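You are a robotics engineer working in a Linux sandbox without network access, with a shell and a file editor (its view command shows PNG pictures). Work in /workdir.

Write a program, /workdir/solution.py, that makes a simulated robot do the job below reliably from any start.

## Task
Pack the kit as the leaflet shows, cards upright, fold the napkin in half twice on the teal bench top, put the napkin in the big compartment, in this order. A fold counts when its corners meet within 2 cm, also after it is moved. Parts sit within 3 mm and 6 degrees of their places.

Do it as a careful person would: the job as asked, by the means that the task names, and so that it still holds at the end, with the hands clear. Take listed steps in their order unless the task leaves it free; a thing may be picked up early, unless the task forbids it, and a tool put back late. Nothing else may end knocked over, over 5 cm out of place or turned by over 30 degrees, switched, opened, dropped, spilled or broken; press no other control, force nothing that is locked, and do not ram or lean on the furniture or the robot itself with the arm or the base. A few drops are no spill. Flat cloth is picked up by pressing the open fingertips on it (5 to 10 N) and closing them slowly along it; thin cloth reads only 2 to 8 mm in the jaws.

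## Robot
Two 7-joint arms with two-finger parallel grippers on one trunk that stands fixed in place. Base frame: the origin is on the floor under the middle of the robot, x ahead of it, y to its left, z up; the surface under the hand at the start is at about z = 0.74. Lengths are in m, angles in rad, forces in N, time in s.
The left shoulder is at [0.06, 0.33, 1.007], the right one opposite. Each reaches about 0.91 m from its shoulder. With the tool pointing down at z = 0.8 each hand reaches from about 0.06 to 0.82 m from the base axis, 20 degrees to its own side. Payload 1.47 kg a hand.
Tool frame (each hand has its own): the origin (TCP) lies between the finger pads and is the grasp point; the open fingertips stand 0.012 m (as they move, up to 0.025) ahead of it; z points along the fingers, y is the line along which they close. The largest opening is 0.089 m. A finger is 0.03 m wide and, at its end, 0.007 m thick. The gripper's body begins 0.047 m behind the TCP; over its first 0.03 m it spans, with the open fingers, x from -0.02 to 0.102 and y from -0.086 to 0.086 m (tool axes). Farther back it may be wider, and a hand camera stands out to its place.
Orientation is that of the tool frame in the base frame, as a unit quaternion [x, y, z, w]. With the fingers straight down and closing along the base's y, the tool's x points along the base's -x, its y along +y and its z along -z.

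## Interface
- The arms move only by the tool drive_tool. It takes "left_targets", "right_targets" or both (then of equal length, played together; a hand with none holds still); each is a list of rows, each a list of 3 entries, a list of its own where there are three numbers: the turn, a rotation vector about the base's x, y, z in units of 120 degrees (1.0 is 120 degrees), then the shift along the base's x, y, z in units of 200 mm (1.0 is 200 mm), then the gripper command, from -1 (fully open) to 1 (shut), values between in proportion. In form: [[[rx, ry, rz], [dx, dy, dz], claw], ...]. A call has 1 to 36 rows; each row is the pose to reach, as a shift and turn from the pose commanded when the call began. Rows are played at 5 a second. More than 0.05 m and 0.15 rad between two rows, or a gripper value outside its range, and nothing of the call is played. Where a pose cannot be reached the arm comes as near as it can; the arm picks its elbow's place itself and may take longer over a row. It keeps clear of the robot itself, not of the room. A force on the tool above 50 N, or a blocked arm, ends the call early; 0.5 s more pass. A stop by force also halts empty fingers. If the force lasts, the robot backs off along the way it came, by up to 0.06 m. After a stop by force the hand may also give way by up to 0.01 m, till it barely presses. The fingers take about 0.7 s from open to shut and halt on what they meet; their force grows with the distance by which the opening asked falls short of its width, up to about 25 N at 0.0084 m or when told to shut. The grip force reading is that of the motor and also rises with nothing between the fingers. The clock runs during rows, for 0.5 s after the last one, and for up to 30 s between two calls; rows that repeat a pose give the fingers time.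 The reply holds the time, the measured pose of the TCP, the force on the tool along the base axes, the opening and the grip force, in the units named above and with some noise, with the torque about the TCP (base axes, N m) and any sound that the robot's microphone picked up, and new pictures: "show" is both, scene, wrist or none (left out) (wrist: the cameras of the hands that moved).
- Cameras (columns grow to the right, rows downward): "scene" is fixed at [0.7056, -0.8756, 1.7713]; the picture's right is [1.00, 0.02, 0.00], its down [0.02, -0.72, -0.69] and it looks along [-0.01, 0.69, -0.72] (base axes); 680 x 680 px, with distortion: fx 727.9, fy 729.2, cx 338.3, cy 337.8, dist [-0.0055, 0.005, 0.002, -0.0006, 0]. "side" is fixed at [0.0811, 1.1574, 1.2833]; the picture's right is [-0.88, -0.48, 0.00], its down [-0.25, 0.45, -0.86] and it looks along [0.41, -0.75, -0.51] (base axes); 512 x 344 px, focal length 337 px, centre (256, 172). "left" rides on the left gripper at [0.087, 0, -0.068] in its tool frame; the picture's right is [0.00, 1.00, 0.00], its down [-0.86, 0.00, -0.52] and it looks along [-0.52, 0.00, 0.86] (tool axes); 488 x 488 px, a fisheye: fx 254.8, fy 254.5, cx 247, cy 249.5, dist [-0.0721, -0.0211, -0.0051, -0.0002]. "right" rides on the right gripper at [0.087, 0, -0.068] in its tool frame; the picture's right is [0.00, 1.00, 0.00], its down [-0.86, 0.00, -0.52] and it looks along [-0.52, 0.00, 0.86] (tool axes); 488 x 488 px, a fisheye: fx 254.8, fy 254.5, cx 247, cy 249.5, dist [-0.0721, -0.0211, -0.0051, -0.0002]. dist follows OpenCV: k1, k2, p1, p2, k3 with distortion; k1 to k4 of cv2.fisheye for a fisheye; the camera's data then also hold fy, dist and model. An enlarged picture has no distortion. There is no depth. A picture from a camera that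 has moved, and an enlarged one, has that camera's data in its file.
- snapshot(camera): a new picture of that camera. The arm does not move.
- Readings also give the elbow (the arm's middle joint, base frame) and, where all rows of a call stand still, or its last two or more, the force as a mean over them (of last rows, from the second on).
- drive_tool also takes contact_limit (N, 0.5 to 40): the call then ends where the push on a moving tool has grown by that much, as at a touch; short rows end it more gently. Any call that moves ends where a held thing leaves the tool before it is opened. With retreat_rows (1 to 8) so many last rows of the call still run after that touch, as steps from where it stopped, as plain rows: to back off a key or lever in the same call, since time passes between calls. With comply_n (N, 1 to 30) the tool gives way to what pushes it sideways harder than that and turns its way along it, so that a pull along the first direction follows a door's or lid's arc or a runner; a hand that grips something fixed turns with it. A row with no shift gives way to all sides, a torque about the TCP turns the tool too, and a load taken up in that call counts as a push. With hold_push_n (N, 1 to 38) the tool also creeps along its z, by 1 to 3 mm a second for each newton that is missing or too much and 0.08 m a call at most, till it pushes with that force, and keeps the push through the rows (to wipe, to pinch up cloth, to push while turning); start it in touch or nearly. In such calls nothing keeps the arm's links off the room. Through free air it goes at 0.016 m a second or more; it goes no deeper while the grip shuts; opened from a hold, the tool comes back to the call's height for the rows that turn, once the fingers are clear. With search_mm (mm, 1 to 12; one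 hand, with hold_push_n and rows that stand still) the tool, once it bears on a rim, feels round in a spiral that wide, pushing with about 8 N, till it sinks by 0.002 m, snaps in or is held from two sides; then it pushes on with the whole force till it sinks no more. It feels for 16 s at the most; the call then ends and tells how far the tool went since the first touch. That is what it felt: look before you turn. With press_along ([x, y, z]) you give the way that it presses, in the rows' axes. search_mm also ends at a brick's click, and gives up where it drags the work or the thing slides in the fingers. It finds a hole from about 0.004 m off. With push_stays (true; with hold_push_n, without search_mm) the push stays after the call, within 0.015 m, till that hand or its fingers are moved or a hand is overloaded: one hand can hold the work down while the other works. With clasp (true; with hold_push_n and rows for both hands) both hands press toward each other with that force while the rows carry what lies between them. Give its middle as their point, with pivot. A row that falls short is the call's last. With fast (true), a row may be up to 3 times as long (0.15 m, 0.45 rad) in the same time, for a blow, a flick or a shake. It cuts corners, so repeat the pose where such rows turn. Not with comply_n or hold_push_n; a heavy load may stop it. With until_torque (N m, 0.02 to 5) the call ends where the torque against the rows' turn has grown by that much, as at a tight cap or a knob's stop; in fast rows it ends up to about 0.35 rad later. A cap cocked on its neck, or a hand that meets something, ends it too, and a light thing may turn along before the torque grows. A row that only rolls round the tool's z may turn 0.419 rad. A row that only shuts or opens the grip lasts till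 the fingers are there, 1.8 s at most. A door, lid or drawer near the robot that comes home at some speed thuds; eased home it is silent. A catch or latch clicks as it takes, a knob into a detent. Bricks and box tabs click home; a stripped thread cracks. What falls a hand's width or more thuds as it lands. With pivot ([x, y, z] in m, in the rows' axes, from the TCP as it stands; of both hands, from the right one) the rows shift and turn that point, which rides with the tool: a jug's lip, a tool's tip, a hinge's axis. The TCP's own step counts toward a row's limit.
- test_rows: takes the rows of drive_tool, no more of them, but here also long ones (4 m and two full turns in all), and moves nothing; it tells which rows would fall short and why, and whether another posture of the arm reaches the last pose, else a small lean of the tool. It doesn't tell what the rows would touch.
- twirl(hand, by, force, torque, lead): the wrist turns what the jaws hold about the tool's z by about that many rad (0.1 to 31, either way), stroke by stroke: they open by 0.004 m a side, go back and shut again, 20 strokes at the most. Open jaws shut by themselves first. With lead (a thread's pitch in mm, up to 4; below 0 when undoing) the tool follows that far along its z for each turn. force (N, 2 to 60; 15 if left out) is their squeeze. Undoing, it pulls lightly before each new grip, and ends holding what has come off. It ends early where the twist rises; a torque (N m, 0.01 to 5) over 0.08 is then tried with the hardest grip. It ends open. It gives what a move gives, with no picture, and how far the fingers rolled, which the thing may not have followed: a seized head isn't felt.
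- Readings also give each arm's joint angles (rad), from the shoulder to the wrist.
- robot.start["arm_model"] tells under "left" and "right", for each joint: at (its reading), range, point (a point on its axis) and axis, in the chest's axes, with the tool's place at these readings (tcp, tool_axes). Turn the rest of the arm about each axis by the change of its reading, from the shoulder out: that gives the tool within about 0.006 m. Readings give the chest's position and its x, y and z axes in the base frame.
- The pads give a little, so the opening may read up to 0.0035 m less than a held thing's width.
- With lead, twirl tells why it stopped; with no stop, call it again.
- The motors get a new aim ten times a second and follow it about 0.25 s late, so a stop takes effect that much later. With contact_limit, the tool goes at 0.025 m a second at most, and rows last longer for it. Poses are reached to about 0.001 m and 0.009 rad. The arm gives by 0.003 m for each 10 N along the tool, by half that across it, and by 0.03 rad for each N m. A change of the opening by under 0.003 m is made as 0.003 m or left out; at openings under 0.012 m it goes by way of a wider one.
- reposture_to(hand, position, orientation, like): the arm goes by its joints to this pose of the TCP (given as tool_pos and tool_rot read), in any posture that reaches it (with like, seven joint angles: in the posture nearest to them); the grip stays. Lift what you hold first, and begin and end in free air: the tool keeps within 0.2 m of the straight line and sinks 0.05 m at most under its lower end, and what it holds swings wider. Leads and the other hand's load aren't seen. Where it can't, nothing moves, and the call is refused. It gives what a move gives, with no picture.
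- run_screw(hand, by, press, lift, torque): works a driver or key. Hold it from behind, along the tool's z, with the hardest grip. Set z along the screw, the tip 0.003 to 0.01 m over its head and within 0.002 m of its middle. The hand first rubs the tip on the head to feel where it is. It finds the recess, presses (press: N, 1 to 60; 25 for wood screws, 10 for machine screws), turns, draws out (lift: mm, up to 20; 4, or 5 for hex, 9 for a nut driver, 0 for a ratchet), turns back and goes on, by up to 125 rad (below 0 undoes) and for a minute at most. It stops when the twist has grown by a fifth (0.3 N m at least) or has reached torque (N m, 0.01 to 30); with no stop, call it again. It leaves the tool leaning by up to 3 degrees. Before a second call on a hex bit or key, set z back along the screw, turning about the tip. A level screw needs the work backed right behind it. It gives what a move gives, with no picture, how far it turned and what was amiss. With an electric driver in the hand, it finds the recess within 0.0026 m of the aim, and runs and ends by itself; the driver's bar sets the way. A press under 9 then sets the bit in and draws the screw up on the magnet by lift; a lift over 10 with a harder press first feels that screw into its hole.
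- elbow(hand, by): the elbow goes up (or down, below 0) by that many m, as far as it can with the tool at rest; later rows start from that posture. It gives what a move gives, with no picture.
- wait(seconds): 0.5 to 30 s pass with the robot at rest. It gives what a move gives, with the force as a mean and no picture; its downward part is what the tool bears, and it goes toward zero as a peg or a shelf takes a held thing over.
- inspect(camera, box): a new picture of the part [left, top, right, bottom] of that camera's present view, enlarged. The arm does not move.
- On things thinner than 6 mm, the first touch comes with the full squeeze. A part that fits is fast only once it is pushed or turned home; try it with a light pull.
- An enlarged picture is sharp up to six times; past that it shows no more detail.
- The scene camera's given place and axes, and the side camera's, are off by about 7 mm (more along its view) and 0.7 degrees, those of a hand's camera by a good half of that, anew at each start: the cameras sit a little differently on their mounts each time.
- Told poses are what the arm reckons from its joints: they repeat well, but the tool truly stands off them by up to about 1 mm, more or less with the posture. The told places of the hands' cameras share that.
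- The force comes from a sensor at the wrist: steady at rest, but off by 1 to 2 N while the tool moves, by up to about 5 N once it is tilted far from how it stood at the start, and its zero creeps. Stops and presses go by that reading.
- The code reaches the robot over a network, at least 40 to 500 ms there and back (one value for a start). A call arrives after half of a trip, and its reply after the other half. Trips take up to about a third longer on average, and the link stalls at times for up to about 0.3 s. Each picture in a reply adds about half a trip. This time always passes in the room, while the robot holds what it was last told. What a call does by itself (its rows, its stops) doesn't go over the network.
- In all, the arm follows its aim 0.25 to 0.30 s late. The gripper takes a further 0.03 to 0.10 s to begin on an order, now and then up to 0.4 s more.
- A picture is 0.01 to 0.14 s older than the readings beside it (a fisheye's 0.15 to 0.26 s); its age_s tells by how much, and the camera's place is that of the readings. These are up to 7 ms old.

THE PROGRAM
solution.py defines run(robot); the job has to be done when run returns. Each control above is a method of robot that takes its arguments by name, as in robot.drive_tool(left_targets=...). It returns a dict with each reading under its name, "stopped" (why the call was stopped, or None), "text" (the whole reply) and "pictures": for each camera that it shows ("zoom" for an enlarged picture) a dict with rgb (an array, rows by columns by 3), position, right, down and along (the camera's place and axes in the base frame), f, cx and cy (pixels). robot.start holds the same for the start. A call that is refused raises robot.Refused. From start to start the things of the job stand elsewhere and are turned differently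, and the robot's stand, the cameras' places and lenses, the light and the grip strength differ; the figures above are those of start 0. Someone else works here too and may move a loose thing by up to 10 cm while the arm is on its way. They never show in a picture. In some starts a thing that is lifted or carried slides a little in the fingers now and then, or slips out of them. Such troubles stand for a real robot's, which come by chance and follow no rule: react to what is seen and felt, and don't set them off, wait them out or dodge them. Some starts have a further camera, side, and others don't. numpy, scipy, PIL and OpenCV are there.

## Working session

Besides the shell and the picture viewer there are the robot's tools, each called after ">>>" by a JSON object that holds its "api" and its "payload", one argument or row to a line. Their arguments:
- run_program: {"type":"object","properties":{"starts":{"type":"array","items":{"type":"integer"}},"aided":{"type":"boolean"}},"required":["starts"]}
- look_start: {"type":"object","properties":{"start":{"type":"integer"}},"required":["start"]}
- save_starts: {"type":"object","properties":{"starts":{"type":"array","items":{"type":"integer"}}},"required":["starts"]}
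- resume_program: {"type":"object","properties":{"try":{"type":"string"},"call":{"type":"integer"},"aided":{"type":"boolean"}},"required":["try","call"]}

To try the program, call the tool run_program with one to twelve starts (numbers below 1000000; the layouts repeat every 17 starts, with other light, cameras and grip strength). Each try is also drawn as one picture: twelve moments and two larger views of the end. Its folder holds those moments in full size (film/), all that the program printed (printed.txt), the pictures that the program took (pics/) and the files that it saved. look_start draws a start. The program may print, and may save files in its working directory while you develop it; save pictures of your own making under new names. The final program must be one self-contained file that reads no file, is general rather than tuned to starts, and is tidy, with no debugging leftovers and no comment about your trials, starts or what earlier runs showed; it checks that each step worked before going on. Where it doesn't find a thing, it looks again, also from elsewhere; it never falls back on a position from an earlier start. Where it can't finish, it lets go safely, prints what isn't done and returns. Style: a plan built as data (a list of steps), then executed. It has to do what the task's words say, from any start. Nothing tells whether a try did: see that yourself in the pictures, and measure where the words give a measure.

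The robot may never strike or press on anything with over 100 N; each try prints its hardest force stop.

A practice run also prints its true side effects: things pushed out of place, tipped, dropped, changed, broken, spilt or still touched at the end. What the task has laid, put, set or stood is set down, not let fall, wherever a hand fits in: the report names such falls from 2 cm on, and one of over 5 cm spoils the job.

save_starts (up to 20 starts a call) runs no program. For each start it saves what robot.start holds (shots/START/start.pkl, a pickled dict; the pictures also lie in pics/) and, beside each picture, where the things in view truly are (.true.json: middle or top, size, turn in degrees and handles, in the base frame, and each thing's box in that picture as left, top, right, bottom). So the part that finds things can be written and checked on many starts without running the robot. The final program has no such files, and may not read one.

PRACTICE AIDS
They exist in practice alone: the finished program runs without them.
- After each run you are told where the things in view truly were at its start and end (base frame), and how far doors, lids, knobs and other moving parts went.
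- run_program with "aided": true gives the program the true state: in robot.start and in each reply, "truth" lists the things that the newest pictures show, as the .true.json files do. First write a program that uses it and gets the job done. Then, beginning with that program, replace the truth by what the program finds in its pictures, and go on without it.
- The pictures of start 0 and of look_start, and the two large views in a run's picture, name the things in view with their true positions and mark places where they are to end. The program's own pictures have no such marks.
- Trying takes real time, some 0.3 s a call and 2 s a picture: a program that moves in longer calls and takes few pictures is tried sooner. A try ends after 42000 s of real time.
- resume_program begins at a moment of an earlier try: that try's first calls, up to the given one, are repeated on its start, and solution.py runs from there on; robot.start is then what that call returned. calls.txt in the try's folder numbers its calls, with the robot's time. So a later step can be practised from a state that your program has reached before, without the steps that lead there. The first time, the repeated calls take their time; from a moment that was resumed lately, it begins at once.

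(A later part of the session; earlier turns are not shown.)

```bash
cd /workdir && cat dev/p6_pack.py
```

```text
# ---------------------------------------------------------------- packing

# Where the camera stands to look over the parts: x, y from the box, yaw and tilt in degrees.
SURVEYS = (((0.36, -0.27, 0, 10), (0.52, -0.36, 0, 17), (0.64, -0.2, 0, 23), (0.79, -0.3, 0, 31)),
           ((0.72, -0.42, -20, 25), (0.84, -0.1, 20, 35), (0.55, 0.0, 20, 15), (0.33, -0.42, -30, 8)))


class Hold:
    """A part in the fingers, with its pose in the tool frame.

    Later changes are measured against how it looked when it was gripped, so that errors of its model drop out.
    A card between the pads shows only its edge, so it is felt rather than looked at.
    """

    def __init__(self, hand, part, place):
        self.hand, self.part, self.width, self.pose = hand, part, hand.width, hand.pose.inv() @ place
        self.edge_on, self.clear = self.width < 0.01, 1.0
        if self.edge_on:
            square = turn(np.cross(self.pose.R[:, 1], [0, np.sign(self.pose.R[1, 1]), 0]))
            self.pose = Pose(self.pose.p * [1, 0, 1], square @ self.pose.R)
        elif place.stands:
            view = self.look()
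            self.pose = view.tcp.inv() @ locate(part, [view], place, (0.002, 0.001, 0.0007), lean=0.01 * bool(part.rest))[0]
            self.seen, self.clear = self.match(view, self.pose, (0.001, 0.0005, 0.003), (0.001, 0.0007))

    @property
    def place(self):
        return self.hand.pose @ self.pose

    def keep(self, stopped):
        """Passes on why a move stopped, unless the part is gone."""
        if 'left the tool' in (stopped or '') or self.hand.width < 0.5 * self.width:
            raise Slipped(f'the {self.part.name} slipped out of the fingers')
        return stopped

    def move(self, *places, **options):
        return self.keep(self.hand.move(*[place @ self.pose.inv() for place in places], **options))

    def sink(self, level, limit):
        """Lowers the part's foot toward a height till it meets so much force; gives the height it is at."""
        self.move(self.place.at_height(level), pace=0.006, contact_limit=limit)
        return self.place.p[2]

    def look(self):
        points = self.pose(self.part.cloud)
        return self.hand.look(self.hand.pose(points[points[:, 0] > -0.06]), pad=10)

    def match(self, view, start, freedom, reaches):
        """Fits the outline, free by so much to sink, to shift level and to turn between the pads."""
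        def moved(x):
            return Pose(x[0] * down + x[1] * np.cross([0, 1, 0], down) + [0, x[2], 0], turn([x[3], x[4], x[5]])) @ start

        def outline(eye):
            rows = self.part.outline(eye)
            return rows[rows[:, 2] > RACK] if self.part.rest else rows

        down, eye = -view.tcp.R[2], view.tcp.inv() @ view.eye
        spread = [*freedom[:2], 0.0005, 0.001, freedom[2], 0.001]
        x, met, count = fit([(view, gripper_mask(view), outline, lambda x: moved(x).inv() @ eye)], spread, reaches)
        return moved(x), met * (count > 12)

    def check(self):
        """Looks whether the part has slid or turned in the fingers; tells if it was made out."""
        view = self.look()
        down = -view.tcp.R[2]
        tries = [self.match(view, self.seen + drop * down, (0.01, 0.0001, 0.001), (0.002, 0.001, 0.0007))
                 for drop in (0, 0.004, 0.008, 0.013, 0.018)]
        seen, met = max(tries, key=lambda found: found[1])
        sunk = met  # dev
        if met < self.clear - 0.12:
            starts = [Pose(drop * down, turn([0, pitch, 0])) @ self.seen
                      for drop in (0, 0.006, 0.012, 0.018) for pitch in (0, -0.08, 0.08, -0.16, 0.16)]
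            tries = [self.match(view, start, (0.01, 0.01, 0.2), (0.004, 0.002, 0.001, 0.0007)) for start in starts]
            turned = max(tries, key=lambda found: found[1])
            seen, met = turned if turned[1] > met + 0.14 else (seen, met)
        say(' held', (seen.p - self.seen.p) @ view.tcp.R.T * 1000, turn_of(seen.R @ self.seen.R.T) * 1000, self.clear, sunk, met)
        made_out = met > min(0.6, 0.75 * self.clear)
        if made_out:
            self.pose, self.seen = seen @ self.seen.inv() @ self.pose, seen
        return made_out


class Packer:
    """Keeps track of the box and the parts, and sets the parts into their seats."""

    def __init__(self, rig):
        self.rig, self.box, self.racks = rig, None, []
        self.parts = {part.name: part for part in kit()}

    def others(self, part=None):
        return [other for other in self.parts.values() if other is not part and other.pose]

    def room(self, part):
        clouds = [other.pose(other.cloud) for other in self.others(part)]
        return Room(self.box, np.vstack([self.box(BOX_CLOUD), *self.racks, *clouds]))

    def place_box(self, box):
        self.box = box
        for part in self.parts.values():
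            if part.packed:
                part.pose = box @ part.seat

    def seek_box(self, hand):
        for x, y in ((0.58, 0.1 * hand.side), (0.6, -0.1 * hand.side), (0.45, 0), (0.7, 0.2 * hand.side)):
            hand.go(viewpoint([x, y, BENCH], -0.3 * hand.side, rad(20), 0.45), hold=2)
            box = find_box(hand.look())
            if box:
                return self.place_box(box)
        raise Trouble('the box is not to be seen')

    def calibrate(self, name):
        """Works out how the hand's camera really sits, from views of the box and of the fingers."""
        hand = getattr(self.rig, name)
        self.rig.other(hand).park()
        for _ in range(3):
            self.seek_box(hand)
            views, azimuth = [], hand.arm.azimuth(self.box.p)
            for yaw, tilt, distance, x in ((0, 31, 0.36, -0.04), (-45, 15, 0.3, -0.05), (45, 15, 0.3, -0.05),
                                           (0, 45, 0.3, 0.08), (0, 20, 0.22, -0.02)):
                hand.move(viewpoint(self.box([x, 0, 0.02]), azimuth + rad(yaw), rad(tilt), distance), hold=2)
                views.append(hand.look(self.box(BOX_CLOUD)))
            hand.grip(0.06)
            fingers = hand.look(hand.pose(corners([-0.015, -0.04, -0.01], [0.015, 0.04, 0.025])))
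            hand.grip(OPEN)
            fix, box, met = solve_mount(views, fingers, self.box)
            say(name, 'cal', fix * 1000, met)
            if met > 0.5:
                hand.fix = fix
                return self.place_box(box)
        raise Trouble(f'the {name} camera cannot be calibrated')

    def survey(self, anew=False):
        """Looks over the bench till every part still to be packed is found; anew, from all places and for fallen ones too."""
        hand, views = self.rig.right, []
        parts = [part for part in self.parts.values() if not part.packed]
        self.rig.left.park()
        for spots in [sum(SURVEYS, ())] if anew else SURVEYS:
            for x, y, yaw, tilt in spots:
                hand.go(hand.arm.eased(overhead([x, self.box.p[1] + y, BENCH], rad(yaw), 0.33, rad(tilt))))
                hand.grip(OPEN)
                views.append(hand.look())
            missing = spot_parts(parts, views, self.room(None), anew)
            say('survey', [part.name for part in missing], [part.name for part in parts if part.pose and not part.pose.stands])
            if not missing:
                self.racks = self.racks or [part.pose(part.rack) for part in parts if part.rest]
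                return
        raise Trouble('not found: ' + ', '.join(part.name for part in missing))

    def approach(self, part, take):
        """Takes the hand over the part and looks at it closely; tells if it is where it was expected."""
        hand, expected = take.hand, part.pose
        self.rig.other(hand).park()
        hand.grip(take.opening + 0.03)
        stations, views = [hand.arm.eased(take.tool + 0.06 * UP, 0.005)], []
        if take.width < 0.01:
            aside = part.pose.R[:, 1] * np.sign(part.pose.R[:, 1] @ (hand.arm.shoulder - part.pose.p))
            stations.insert(0, hand.arm.eased((take.tool + 0.12 * aside).at_height(CRUISE)))
        for station in stations:
            dev_stopped = hand.go(station, hold=3)
            views.append(hand.look(part.pose(part.cloud), pad=14))
        pose, met = locate_near(part, views, part.pose, (0.004, 0.003, 0.002, 0.001, 0.0007), self.others(part), 0.01 * bool(part.rest))
        say(' pre', dev_stopped, (expected.inv() @ pose).p * 1000, np.degrees(wrap(pose.yaw - expected.yaw)), met)
        if met < 0.5:
            self.survey(anew=True)
            return False
        part.pose = pose
        return expected.gap(pose)[0] < 0.005 and expected.gap(pose)[1] < 0.1

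    def take(self, part, take, place):
        """Grips the part, which has been found at this place; gives the hold, or None."""
        hand, grip = take.hand, place @ take.pose.inv() @ take.tool
        hand.grip(take.opening)
        stopped = hand.move(grip + 0.03 * UP, grip, pace=0.02, contact_limit=4)
        if not stopped or hand.pose.gap(grip)[0] < 0.002:
            hand.grip(0)
            if abs(hand.width - take.width) < 0.003:
                hold = Hold(hand, part, place)
                say(' grip', hand.width - take.width, ((hand.pose @ hold.pose).p - place.p) * 1000, hold.clear)
                if hold.clear > 0.4:
                    return hold
        say(' NO GRIP', stopped, hand.width)
        hand.grip(take.opening)
        hand.move(hand.pose + 0.06 * UP, pace=0.02)
        return None

    def carry(self, hold, goal):
        """Takes the part over its goal, just high enough to pass over what stands in between."""
        hand, start, points = hold.hand, hold.place, self.room(hold.part).points
        way = (goal.p - start.p)[:2]
        shares = np.clip((points[:, :2] - start.p[:2]) @ way / (way @ way + 1e-9), 0, 1)
        aside = norm(points[:, :2] - start.p[:2] - shares[:, None] * way, axis=1) - norm(hold.part.cloud[:, :2], axis=1).max()
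        foot = max(BENCH + 0.06, points[aside < 0.03, 2].max(initial=0) + 0.02, points[aside < 0.15, 2].max(initial=0) - 0.025)
        hold.move(start.at_height(max(start.p[2], min(foot, start.p[2] + 0.02))), pace=0.012)
        stations = hand.route(goal @ hold.pose.inv(), foot + hand.pose.p[2] - hold.place.p[2] if start.stands else CRUISE)
        hold.keep(hand.travel(stations, 0.035))
        hold.keep(hand.move(stations[-1], hold=1))

    def sight_box(self, hold, seat):
        """Takes the box's pose anew as this hand sees it over the seat, and follows the box if it has been moved."""
        for _ in range(3):
            view = hold.hand.look(self.box(seat(corners([-0.1, -0.1, 0.016], [0.1, 0.1, 0.016]))))
            lumps = [other.pose(other.cloud) for other in self.others(hold.part)] + [hold.place(hold.part.cloud)]
            hidden = cv2.dilate(cover(view, lumps, gripper_mask(view)), np.ones((5, 5)))
            x, met, count = fit([(view, hidden, box_outline, lambda x: self.box.nudged(x).inv() @ view.eye)],
                                [0.003, 0.003, 0.001, 0.0005, 0.0005, 0.02], (0.005, 0.003, 0.002, 0.001, 0.0007))
            say(' box', x * 1000, met, count)
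            if met > 0.5 and count > 12:
                self.place_box(self.box.nudged(flat(x[[0, 1, 5]])))
                return
            hold.keep(hold.hand.move(hold.hand.arm.eased(hold.hand.pose + 0.15 * UP), hold=2))
            self.place_box(find_box(hold.hand.look(), self.box) or self.box)
            self.carry(hold, self.box @ seat)
        raise Trouble('the box is not to be made out')

    def tamp(self, hold, seat):
        """Presses a card's edge on the box's near wall, which sets it level in the fingers and tells how low it hangs."""
        wall = self.box @ Pose([-0.1617, seat.p[1], RIM], seat.R)
        self.carry(hold, wall)
        level = hold.sink(wall.p[2] - 0.004, 12)
        say(' tamp', (level - wall.p[2]) * 1000)
        hold.pose = hold.hand.pose.inv() @ hold.place.at_height(wall.p[2])
        self.carry(hold, self.box @ seat)

    def lower(self, hold, goal):
        """Lowers the part into its seat, circling under a light push if it meets the edge; tells if it went in."""
        hand, part, floor = hold.hand, hold.part, goal.p[2]
        mouth, target = part.socket - part.drop, floor - 0.004 * (not part.drop)
        for k in range(4):
            stopped = hold.move(goal + (mouth + 0.012 - 0.0015 * k) * UP, pace=0.015, hold=1, contact_limit=4)
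            if stopped or abs((goal.inv() @ hold.place)(part.sole) - part.sole)[:, :2].max() < 0.0005:
                break
        heights = [hold.sink(target, 2) - floor]
        for radius in (0.0012, 0.0012, 0.0018, 0.0024):
            if heights[-1] > 0.55 * mouth:
                middle = (goal @ hold.pose.inv()).at_height(hand.pose.p[2])
                circle = [middle + radius * heading(goal.yaw + k * np.pi / 4) for k in range(2, 11)]
                hold.keep(hand.play(circle + [middle], hold_push_n=2 if mouth > 0.02 else 3, press_along=[0, 0, -1]))
                heights.append(hold.place.p[2] - floor)
        if 0.001 < heights[-1] < mouth - 0.002:
            heights.append(hold.sink(target, 7) - floor)
        say(' lower', k, np.array(heights) * 1000, (goal.inv() @ hold.place).p[:2] * 1000)
        if heights[-1] < 0.0045 or heights[0] - heights[-1] > max(mouth - 0.003, 0.008):
            if hold.edge_on or not part.rest or hold.check() and norm((goal.inv() @ hold.place).p[:2]) < 0.004:
                return True
        hold.move(hold.place.at_height(floor + mouth + 0.025), pace=0.01)
        return False

    def insert(self, hold, seat):
        """Tries to set the part into its seat; tells if it went in. A container that is held uncertainly is not tried."""
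        self.carry(hold, self.box @ seat)
        for attempt in range(5 if hold.part.rest else 2):
            if hold.edge_on and attempt:
                self.tamp(hold, seat)
            if not (hold.edge_on or hold.check() or hold.part.rest):
                break
            self.sight_box(hold, seat)
            probe(self, hold.part, hold.hand, hold.pose)
            if self.lower(hold, self.box @ seat):
                return True
        if hold.part.rest:
            raise Trouble(f'the {hold.part.name} does not go into its seat')
        return False

    def set_down(self, hold, place):
        self.carry(hold, place)
        hold.move(place + 0.03 * UP, pace=0.025)
        hold.sink(place.p[2] - 0.008, 3)

    def straighten(self, hand, part, top):
        """Nudges a card that leans in its slot upright, between fingers that do not quite grip it."""
        hand.grip(0.016)
        hand.move(top + -0.012 * UP, pace=0.01, hold=1)
        self.rig.grip([hand], part.thickness + 0.0025, rows=4)
        hand.grip(0.016)

    def sits(self, hand, part):
        """Tells if the part stands where it was set: a card by a touch on its top, a container by a look."""
        if part.rest:
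            top = part.pose(part.height * UP)
            yaw = hand.arm.azimuth(top) + wrap(part.pose.yaw - hand.arm.azimuth(top), np.pi)
            tap = hand.arm.eased(tips_at(top, yaw, 0.0, 0))
            hand.grip(0)
            hand.move(tap + 0.025 * UP)
            probe(self, part, None, None)
            touched = hand.move(tap + -0.007 * UP, pace=0.006, contact_limit=5)
            excess = hand.pose(corners([-0.015, 0, fingertip(0)], [0.015, 0, fingertip(0)]))[:, 2].min() - top[2]
            hand.move(tap + 0.008 * UP)
            if touched and part.socket < 0.02:
                self.straighten(hand, part, tap)
            hand.move(hand.pose + 0.04 * UP, pace=0.02)
            say(' tap', bool(touched), excess * 1000)
            probe(self, part, None, None)
            return bool(touched) and abs(excess - 0.001) < 0.004
        for swing in (-0.6, 0.6, None):
            view = hand.look(part.pose(part.cloud), pad=10)
            seen, met = locate(part, [view], part.pose, (0.003, 0.002, 0.001), self.others(part), part.socket)
            say(' sits', (part.pose.inv() @ seen).p * 1000, met)
            if met > 0.4 and seen.gap(part.pose)[0] < 0.004:
                return True
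            if swing:
                yaw = hand.arm.azimuth(part.pose.p) + swing
                hand.go(hand.arm.eased(viewpoint(part.pose(part.height * UP), yaw, rad(20), 0.22)), hold=3)
        return False

    def plan(self, part):
        """The part's next goal in the box's frame, with the stances to take it and to set it there.

        A container that cannot go straight to its seat is stood in the big compartment; if it lies
        awkwardly for that, it is first laid across the compartment.
        """
        detour = 100 if norm((self.box.inv() @ part.pose)(part.height / 2 * UP) - BAY) < 0.06 else 10
        if part.pose.stands:
            ways = [(0, part.seat + part.drop * UP, 0)] + [(2 * detour, Pose(BAY), 0)] * (not part.rest)
        else:
            goals = [(0, Pose(BAY))] + [(detour, upright(BAY, yaw) @ part.fallen) for yaw in (0, np.pi)]
            ways = [(extra + 15 * abs(skew), goal, skew) for skew in rad([0, 20, -20, 38, -38]) for extra, goal in goals]
        best, least = None, np.inf
        for extra, goal, skew in ways:
            if extra < least:
                take, put, cost = choose(self.rig.hands, part, self.box @ goal, self.room(part), skew)
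                if cost + extra < least:
                    best, least = (goal, take, put), cost + extra
        if not best:
            raise Trouble(f'no hand can take the {part.name} to its seat')
        say(part.name, least, describe(best[1]), '|', describe(best[2]), best[0].p[0])
        return best

    def advance(self, part):
        """Takes the part to its next goal, or back to where it was if it does not go into its seat."""
        goal, take, put = self.plan(part)
        hand, expected = take.hand, part.pose
        if not self.approach(part, take):
            return
        place = part.pose @ expected.inv() @ take.pose
        hold = self.take(part, take, place)
        if not hold:
            return
        if goal.gap(part.seat)[0] > 0.02:
            self.set_down(hold, put.pose)
            part.pose = self.box @ goal
        elif self.insert(hold, self.box.inv() @ put.pose):
            part.pose, part.packed = self.box @ part.seat, True
        else:
            self.set_down(hold, place)
        hand.grip(put.opening if part.packed else take.width + 0.008)
        hand.move(hand.arm.eased(hand.pose + 0.06 * UP, 0.003), pace=0.02, hold=1)
        if part.packed and not self.sits(hand, part):
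            part.packed = False
            raise Slipped(f'the {part.name} has not stayed in its seat')

    def pack(self, name):
        part = self.parts[name]
        for _ in range(10):
            try:
                self.advance(part)
            except Slipped as slipped:
                print(f'Looking again: {slipped}.')
                self.survey(anew=True)
            if part.packed:
                return
        raise Trouble(f'the {name} cannot be packed')
```

```bash
cd /workdir && cat dev/pk.py dev/full.py dev/fast.py dev/nap_only.py dev/dbg.py b.sh f.sh r.sh dev/sq.py dev/rc4.py; ./f.sh; wc solution.py
```

```text
TN={'divider':'box divider','garlic bulb':'garlic bulb','salt pot':'salt pot','vinegar bottle':'vinegar bottle','tamper':'wooden tamper','dill jar':'dill seed jar','mustard jar':'mustard seed jar','chilli jar':'chilli flake jar','peppercorn jar':'peppercorn jar','gift card':'gift card','price ticket':'kit price ticket'}
SAID = []
def say(*a):
    f = lambda v: f'{v:.4f}' if isinstance(v, float) and 0 < abs(v) < 0.01 else f'{v:.2f}' if isinstance(v, float) else np.array2string(v, precision=1, floatmode='fixed', separator=',').replace(' ', '') if isinstance(v, np.ndarray) else str(v)
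    SAID.append(f'{len(LOG):3d} ' + ' '.join(map(f, a))); open('said.txt', 'w').write('\n'.join(SAID) + '\n')
def probe(pk, part, hand, held):
    r = pk.rig.reading
    if hand is None:
        if 'truth' in r and TN[part.name] in things(r): t = things(r)[TN[part.name]]; say('  true-placed', (np.array(t['centre']) - part.pose([0, 0, part.height / 2])) * 1000, 'tilt', t['tilt'])
        return
    LOG[-1]['held'] = (held.p, held.R); LOG[-1]['part'] = part.name
    if 'truth' in r and TN[part.name] in things(r):
        t = things(r)[TN[part.name]]; c = (hand.pose @ held)([0, 0, part.height / 2])
        say('  true-believed', (np.array(t['centre']) - c) * 1000, 'tilt', t['tilt'])

def aftermath(pk):
    rig = pk.rig; rig.note(rig.robot.wait(seconds=2))
    for h in rig.hands: h.look()
    r = rig.note(rig.robot.snapshot(camera='scene')); LOG.append(dict(rgb=r['pictures']['scene']['rgb'], tag='scene'))
_note = Rig.note
def note(self, reply):
    import sys
    f = max(norm(reply.get(h + '_contact_force', [0])) for h in HANDS)
    s = reply.get('stopped')
    if f > 22 or s and 'touch' not in s[:60] and 'contact' not in s[:80]:
        fr, names = sys._getframe(1), []
        while fr and len(names) < 6: names.append(fr.f_code.co_name); fr = fr.f_back
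        say('  STOP', round(f), str(s)[:110], '<'.join(names))
    return _note(self, reply)
Rig.note = note
def describe(s):
    j = s.hand.arm.posture(s.tool); R = s.tool.R
    return f'{s.hand.name[0]} w{s.width*1000:.0f}+{(s.opening-s.width)*1000:.0f} sw{np.degrees(s.hand.arm.swing(s.tool)):.0f} t{np.degrees(np.arcsin(R[2,0])):.0f} r{np.degrees(np.arcsin(R[2,1])):.0f} j' + ','.join(map(str, np.degrees(j[3:]).round().astype(int)))
def C(rig): return np.array(things(rig.reading)['napkin']['own_corners'])
def has(rig): return 'truth' in rig.reading and 'napkin' in things(rig.reading)
def rectify(v, f, w, h, cell=0.0005, z=0.002):
    xs = np.arange(-w / 2, w / 2, cell); ys = np.arange(h / 2, -h / 2, -cell)
    return sample(v.rgb, v.project(f(np.stack([*np.meshgrid(xs, ys), np.full((len(ys), len(xs)), z)], -1))))
def state(rig, tag, along, across=None):
    if not has(rig): return
    c = C(rig); across = -np.cross(UP, along) if across is None else across; ints = lambda v: str((np.array(v) * 1000).round().astype(int).tolist()).replace(' ', '')
    pairs = [norm(c[i] - c[j]) for i in range(4) for j in range(i)]
    if min(pairs) > 0.2: return say(tag, 'open', ints(c[:, :2]))
    if max(pairs) > 0.2:
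        a = unit((c[0] + c[3] - c[1] - c[2]) * [1, 1, 0]); b = -UP if tag == 'hang' else np.cross(UP, a)
        return say(tag, 'STRIP lower-top A', ints([(c[3] - c[0]) @ a, (c[3] - c[0]) @ b]), 'B', ints([(c[2] - c[1]) @ a, (c[2] - c[1]) @ b]))
    d = (c - c[1])[[2, 3, 0]]
    say(tag, 'SQUARE along', ints(d @ along), 'across', ints(d @ across), 'MAX', round(max(pairs) * 1000), things(rig.reading)['napkin']['lies_open'], round(rig.reading['clock']))
def peek(who, tag, what):
    if isinstance(who, Rig):
        if tag in SHOTS:
            h = min(who.hands, key=lambda h: h.pose.p[2] - 0.02 * h.side); TAG[0] = 'p'; h.look(h.pose(corners([0.01, -0.045, -0.01], [0.025, 0.045, 0.045])), pad=5); TAG[0] = ''
        return state(who, tag, -UP if tag == 'hang' else -what, np.cross(UP, what))
    if tag == 'stowed':
        LOG.append(dict(rgb=rectify(what, who.packer.box @ Pose(BAY), 0.24, 0.24), tag='rect')); return state(who.rig, tag, -who.packer.box.R[:, 0])
    f = who.cloth.facing(rad(25)); big = who.cloth.sides(0).max() > 0.2
    LOG.append(dict(rgb=rectify(what, f, 0.38 if big else 0.22, 0.38 if who.cloth.sides(0).min() > 0.2 else 0.22), tag='rect'))
    x = f.R[:, 0]
    if has(who.rig) and not big:
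        d = C(who.rig).mean(0) - f.p; x = max([-f.R[:, 0], f.R[:, 1]], key=lambda a: d @ a - np.cross(UP, a) @ d)
    state(who.rig, tag, x)
def aftermath(rig):
    rig.note(rig.robot.wait(seconds=2))
    r = rig.note(rig.robot.snapshot(camera='scene')); LOG.append(dict(rgb=r['pictures']['scene']['rgb'], tag='scene'))
SKIP = ()
def run(robot):
    rig = Rig(robot); packer = Packer(rig); folder = Folder(rig, packer); failed = False
    try:
        for name, action, arguments in make_plan(rig, packer, folder):
            if name.startswith(SKIP) or failed and name.startswith('pack'): continue
            say('==', name, round(rig.reading['clock']))
            try: carry_out(action, arguments)
            except (Trouble, robot.Refused) as e:
                print('TROUBLE', name, e); say('TROUBLE', e); aftermath(rig); rig.withdraw(); failed = True
                if not name.startswith('pack'): break
            if name.startswith('calibrate'): say('fix', str([(h.fix * 1000).round(3).tolist() for h in rig.hands]), str(packer.box.p.round(4).tolist()), str(round(packer.box.yaw, 4)))
        pass
    finally: dump()

SHOTS = ('tipped', 'pinched', 'ironed', 'landed')
CAMS = {}
def zoom(rig, point, half=0.16, cam='scene', tag='z'):
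    d = rig.robot.snapshot(camera=cam)['pictures'][cam] if cam not in CAMS else CAMS[cam]; CAMS[cam] = d
    v = View(d); px = v.project(np.array(point)); h = half * v.f[0] / norm(np.array(point) - v.eye.p)
    b = np.clip([px - h, px + h], 0, np.array(d['rgb'].shape[1::-1])).ravel().astype(int).tolist()
    try: r = rig.robot.inspect(camera=cam, box=b); LOG.append(dict(rgb=r['pictures']['zoom']['rgb'], tag=tag))
    except rig.robot.Refused: pass
SHOTS = ()
SKIP = ('pack', 'find the parts')
SHOTS = ('gathered', 'pinched', 'leg', 'spread', 'drawn')


# ---- dev only
import pickle
LOG = []
TAG = ['']
_look = Hand.look
def look(self, *a, **k):
    v = _look(self, *a, **k)
    import sys
    LOG.append(dict(rgb=v.rgb, tag=TAG[0] or sys._getframe(1).f_code.co_name, hand=self.name, told=(v.told.p, v.told.R), tcp=(v.tcp.p, v.tcp.R), f=v.f, c=v.c, model=v.model, k=v.k,
                    width=v.width, fix=self.fix.copy(), truth=self.rig.reading.get('truth'), joints=self.read('joint angles'), meas=(self.pose.p, self.pose.R), clock=self.rig.reading.get('clock')))
    return v
Hand.look = look
def dump():
    for k in range(0, len(LOG), 35): pickle.dump(LOG[k:k + 35], open(f'log{k // 35:02d}.pkl', 'wb'))
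def things(r): return {t['name']: t for t in (r['truth']['things'] if isinstance(r['truth'], dict) else r['truth'])}
np.set_printoptions(precision=4, suppress=True, linewidth=160)
#!/bin/bash
# dev build: parts + debug hooks + experiment files
cd /workdir; cat dev/p[0-9]_*.py dev/dbg.py "$@" > solution.py; python3 -m py_compile solution.py
python3 dev/lint.py solution.py
#!/bin/bash
# final build
cd /workdir; python3 dev/strip.py; python3 -m py_compile solution.py; python3 dev/lint.py solution.py all
#!/bin/bash
# resume build: parameters as arguments (python lines)
cd /workdir; printf '%s\n' "" "$@" > dev/x.py; ./b.sh dev/pk.py dev/full.py dev/res.py dev/nx.py dev/ex1.py dev/x.py
import sys, glob, re
for d in sorted(glob.glob(f'runs/{sys.argv[1]}_start*'), key=lambda s: int(s.split('start')[1])):
    L = [l[4:].strip() for l in open(d + '/said.txt')]
    o = []
    for l in L:
        if l.startswith('seen STRIP'): o.append(l[21:].replace(' ', ''))
        if l.startswith('final'): o.append('F' + l[6:])
        if l.startswith('drift'): o.append('d' + l[6:])
        if l.startswith('stroke'):
            w = re.findall(r'\(([\d.e-]+), ([\d.]+),', l); t = int(l.split()[-1])
            if float(w[0][0]) < 0.0135: o.append('/'.join(str(round(float(a) * 1000)) + ('w' if float(a) < 0.012 and float(b) < 12 else '') for a, b in w) + (f'({t}s)' if t > 9 else ''))
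        if l.startswith(('seen SQ', 'stowed')):
            x = ' '.join(l.split()[3:9:2] + l.split()[8:9])
            if l.startswith('seen') and 'put' in o: continue
            o.append(x)
        if l.startswith('== put'): o.append('put')
        if l.startswith('TROUBLE'): o.append(l)
    print(d.split('start')[1], ' '.join(o))
# montage by tags: rc4.py size "tag:index,tag:index" runs...
import sys, glob, pickle, numpy as np, cv2
size, spec = int(sys.argv[1]), [s.split(':') for s in sys.argv[2].split(',')]
cols = []
for r in sys.argv[3:]:
    L = sum((pickle.load(open(f, 'rb')) for f in sorted(glob.glob(f'runs/{r}/log*.pkl'))), [])
    ims = []
    for tag, k in spec:
        m = [e for e in L if e['tag'] == tag]
        try: im = m[int(k)]['rgb']
        except IndexError: im = np.zeros((9, 9, 3), np.uint8)
        s = size / max(im.shape[:2]); im = cv2.resize(np.ascontiguousarray(im).astype(np.uint8), None, fx=s, fy=s, interpolation=cv2.INTER_AREA)
        c = np.zeros((size, size, 3), np.uint8); c[:im.shape[0], :im.shape[1]] = im[:size, :size]
        cv2.putText(c, r.split('start')[1], (3, 14), 0, 0.5, (255, 255, 0), 1); ims.append(c)
    cols.append(np.vstack(ims))
cv2.imwrite('/tmp/m1.png', np.hstack(cols)[..., ::-1])
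unused: []
unused in unwind {'ok', 'before'}
unused in holds {'depth'}
unused in tamp {'level'}
long lines: [1186, 1632, 1700, 1746]
 1795 11556 90679 solution.py
```

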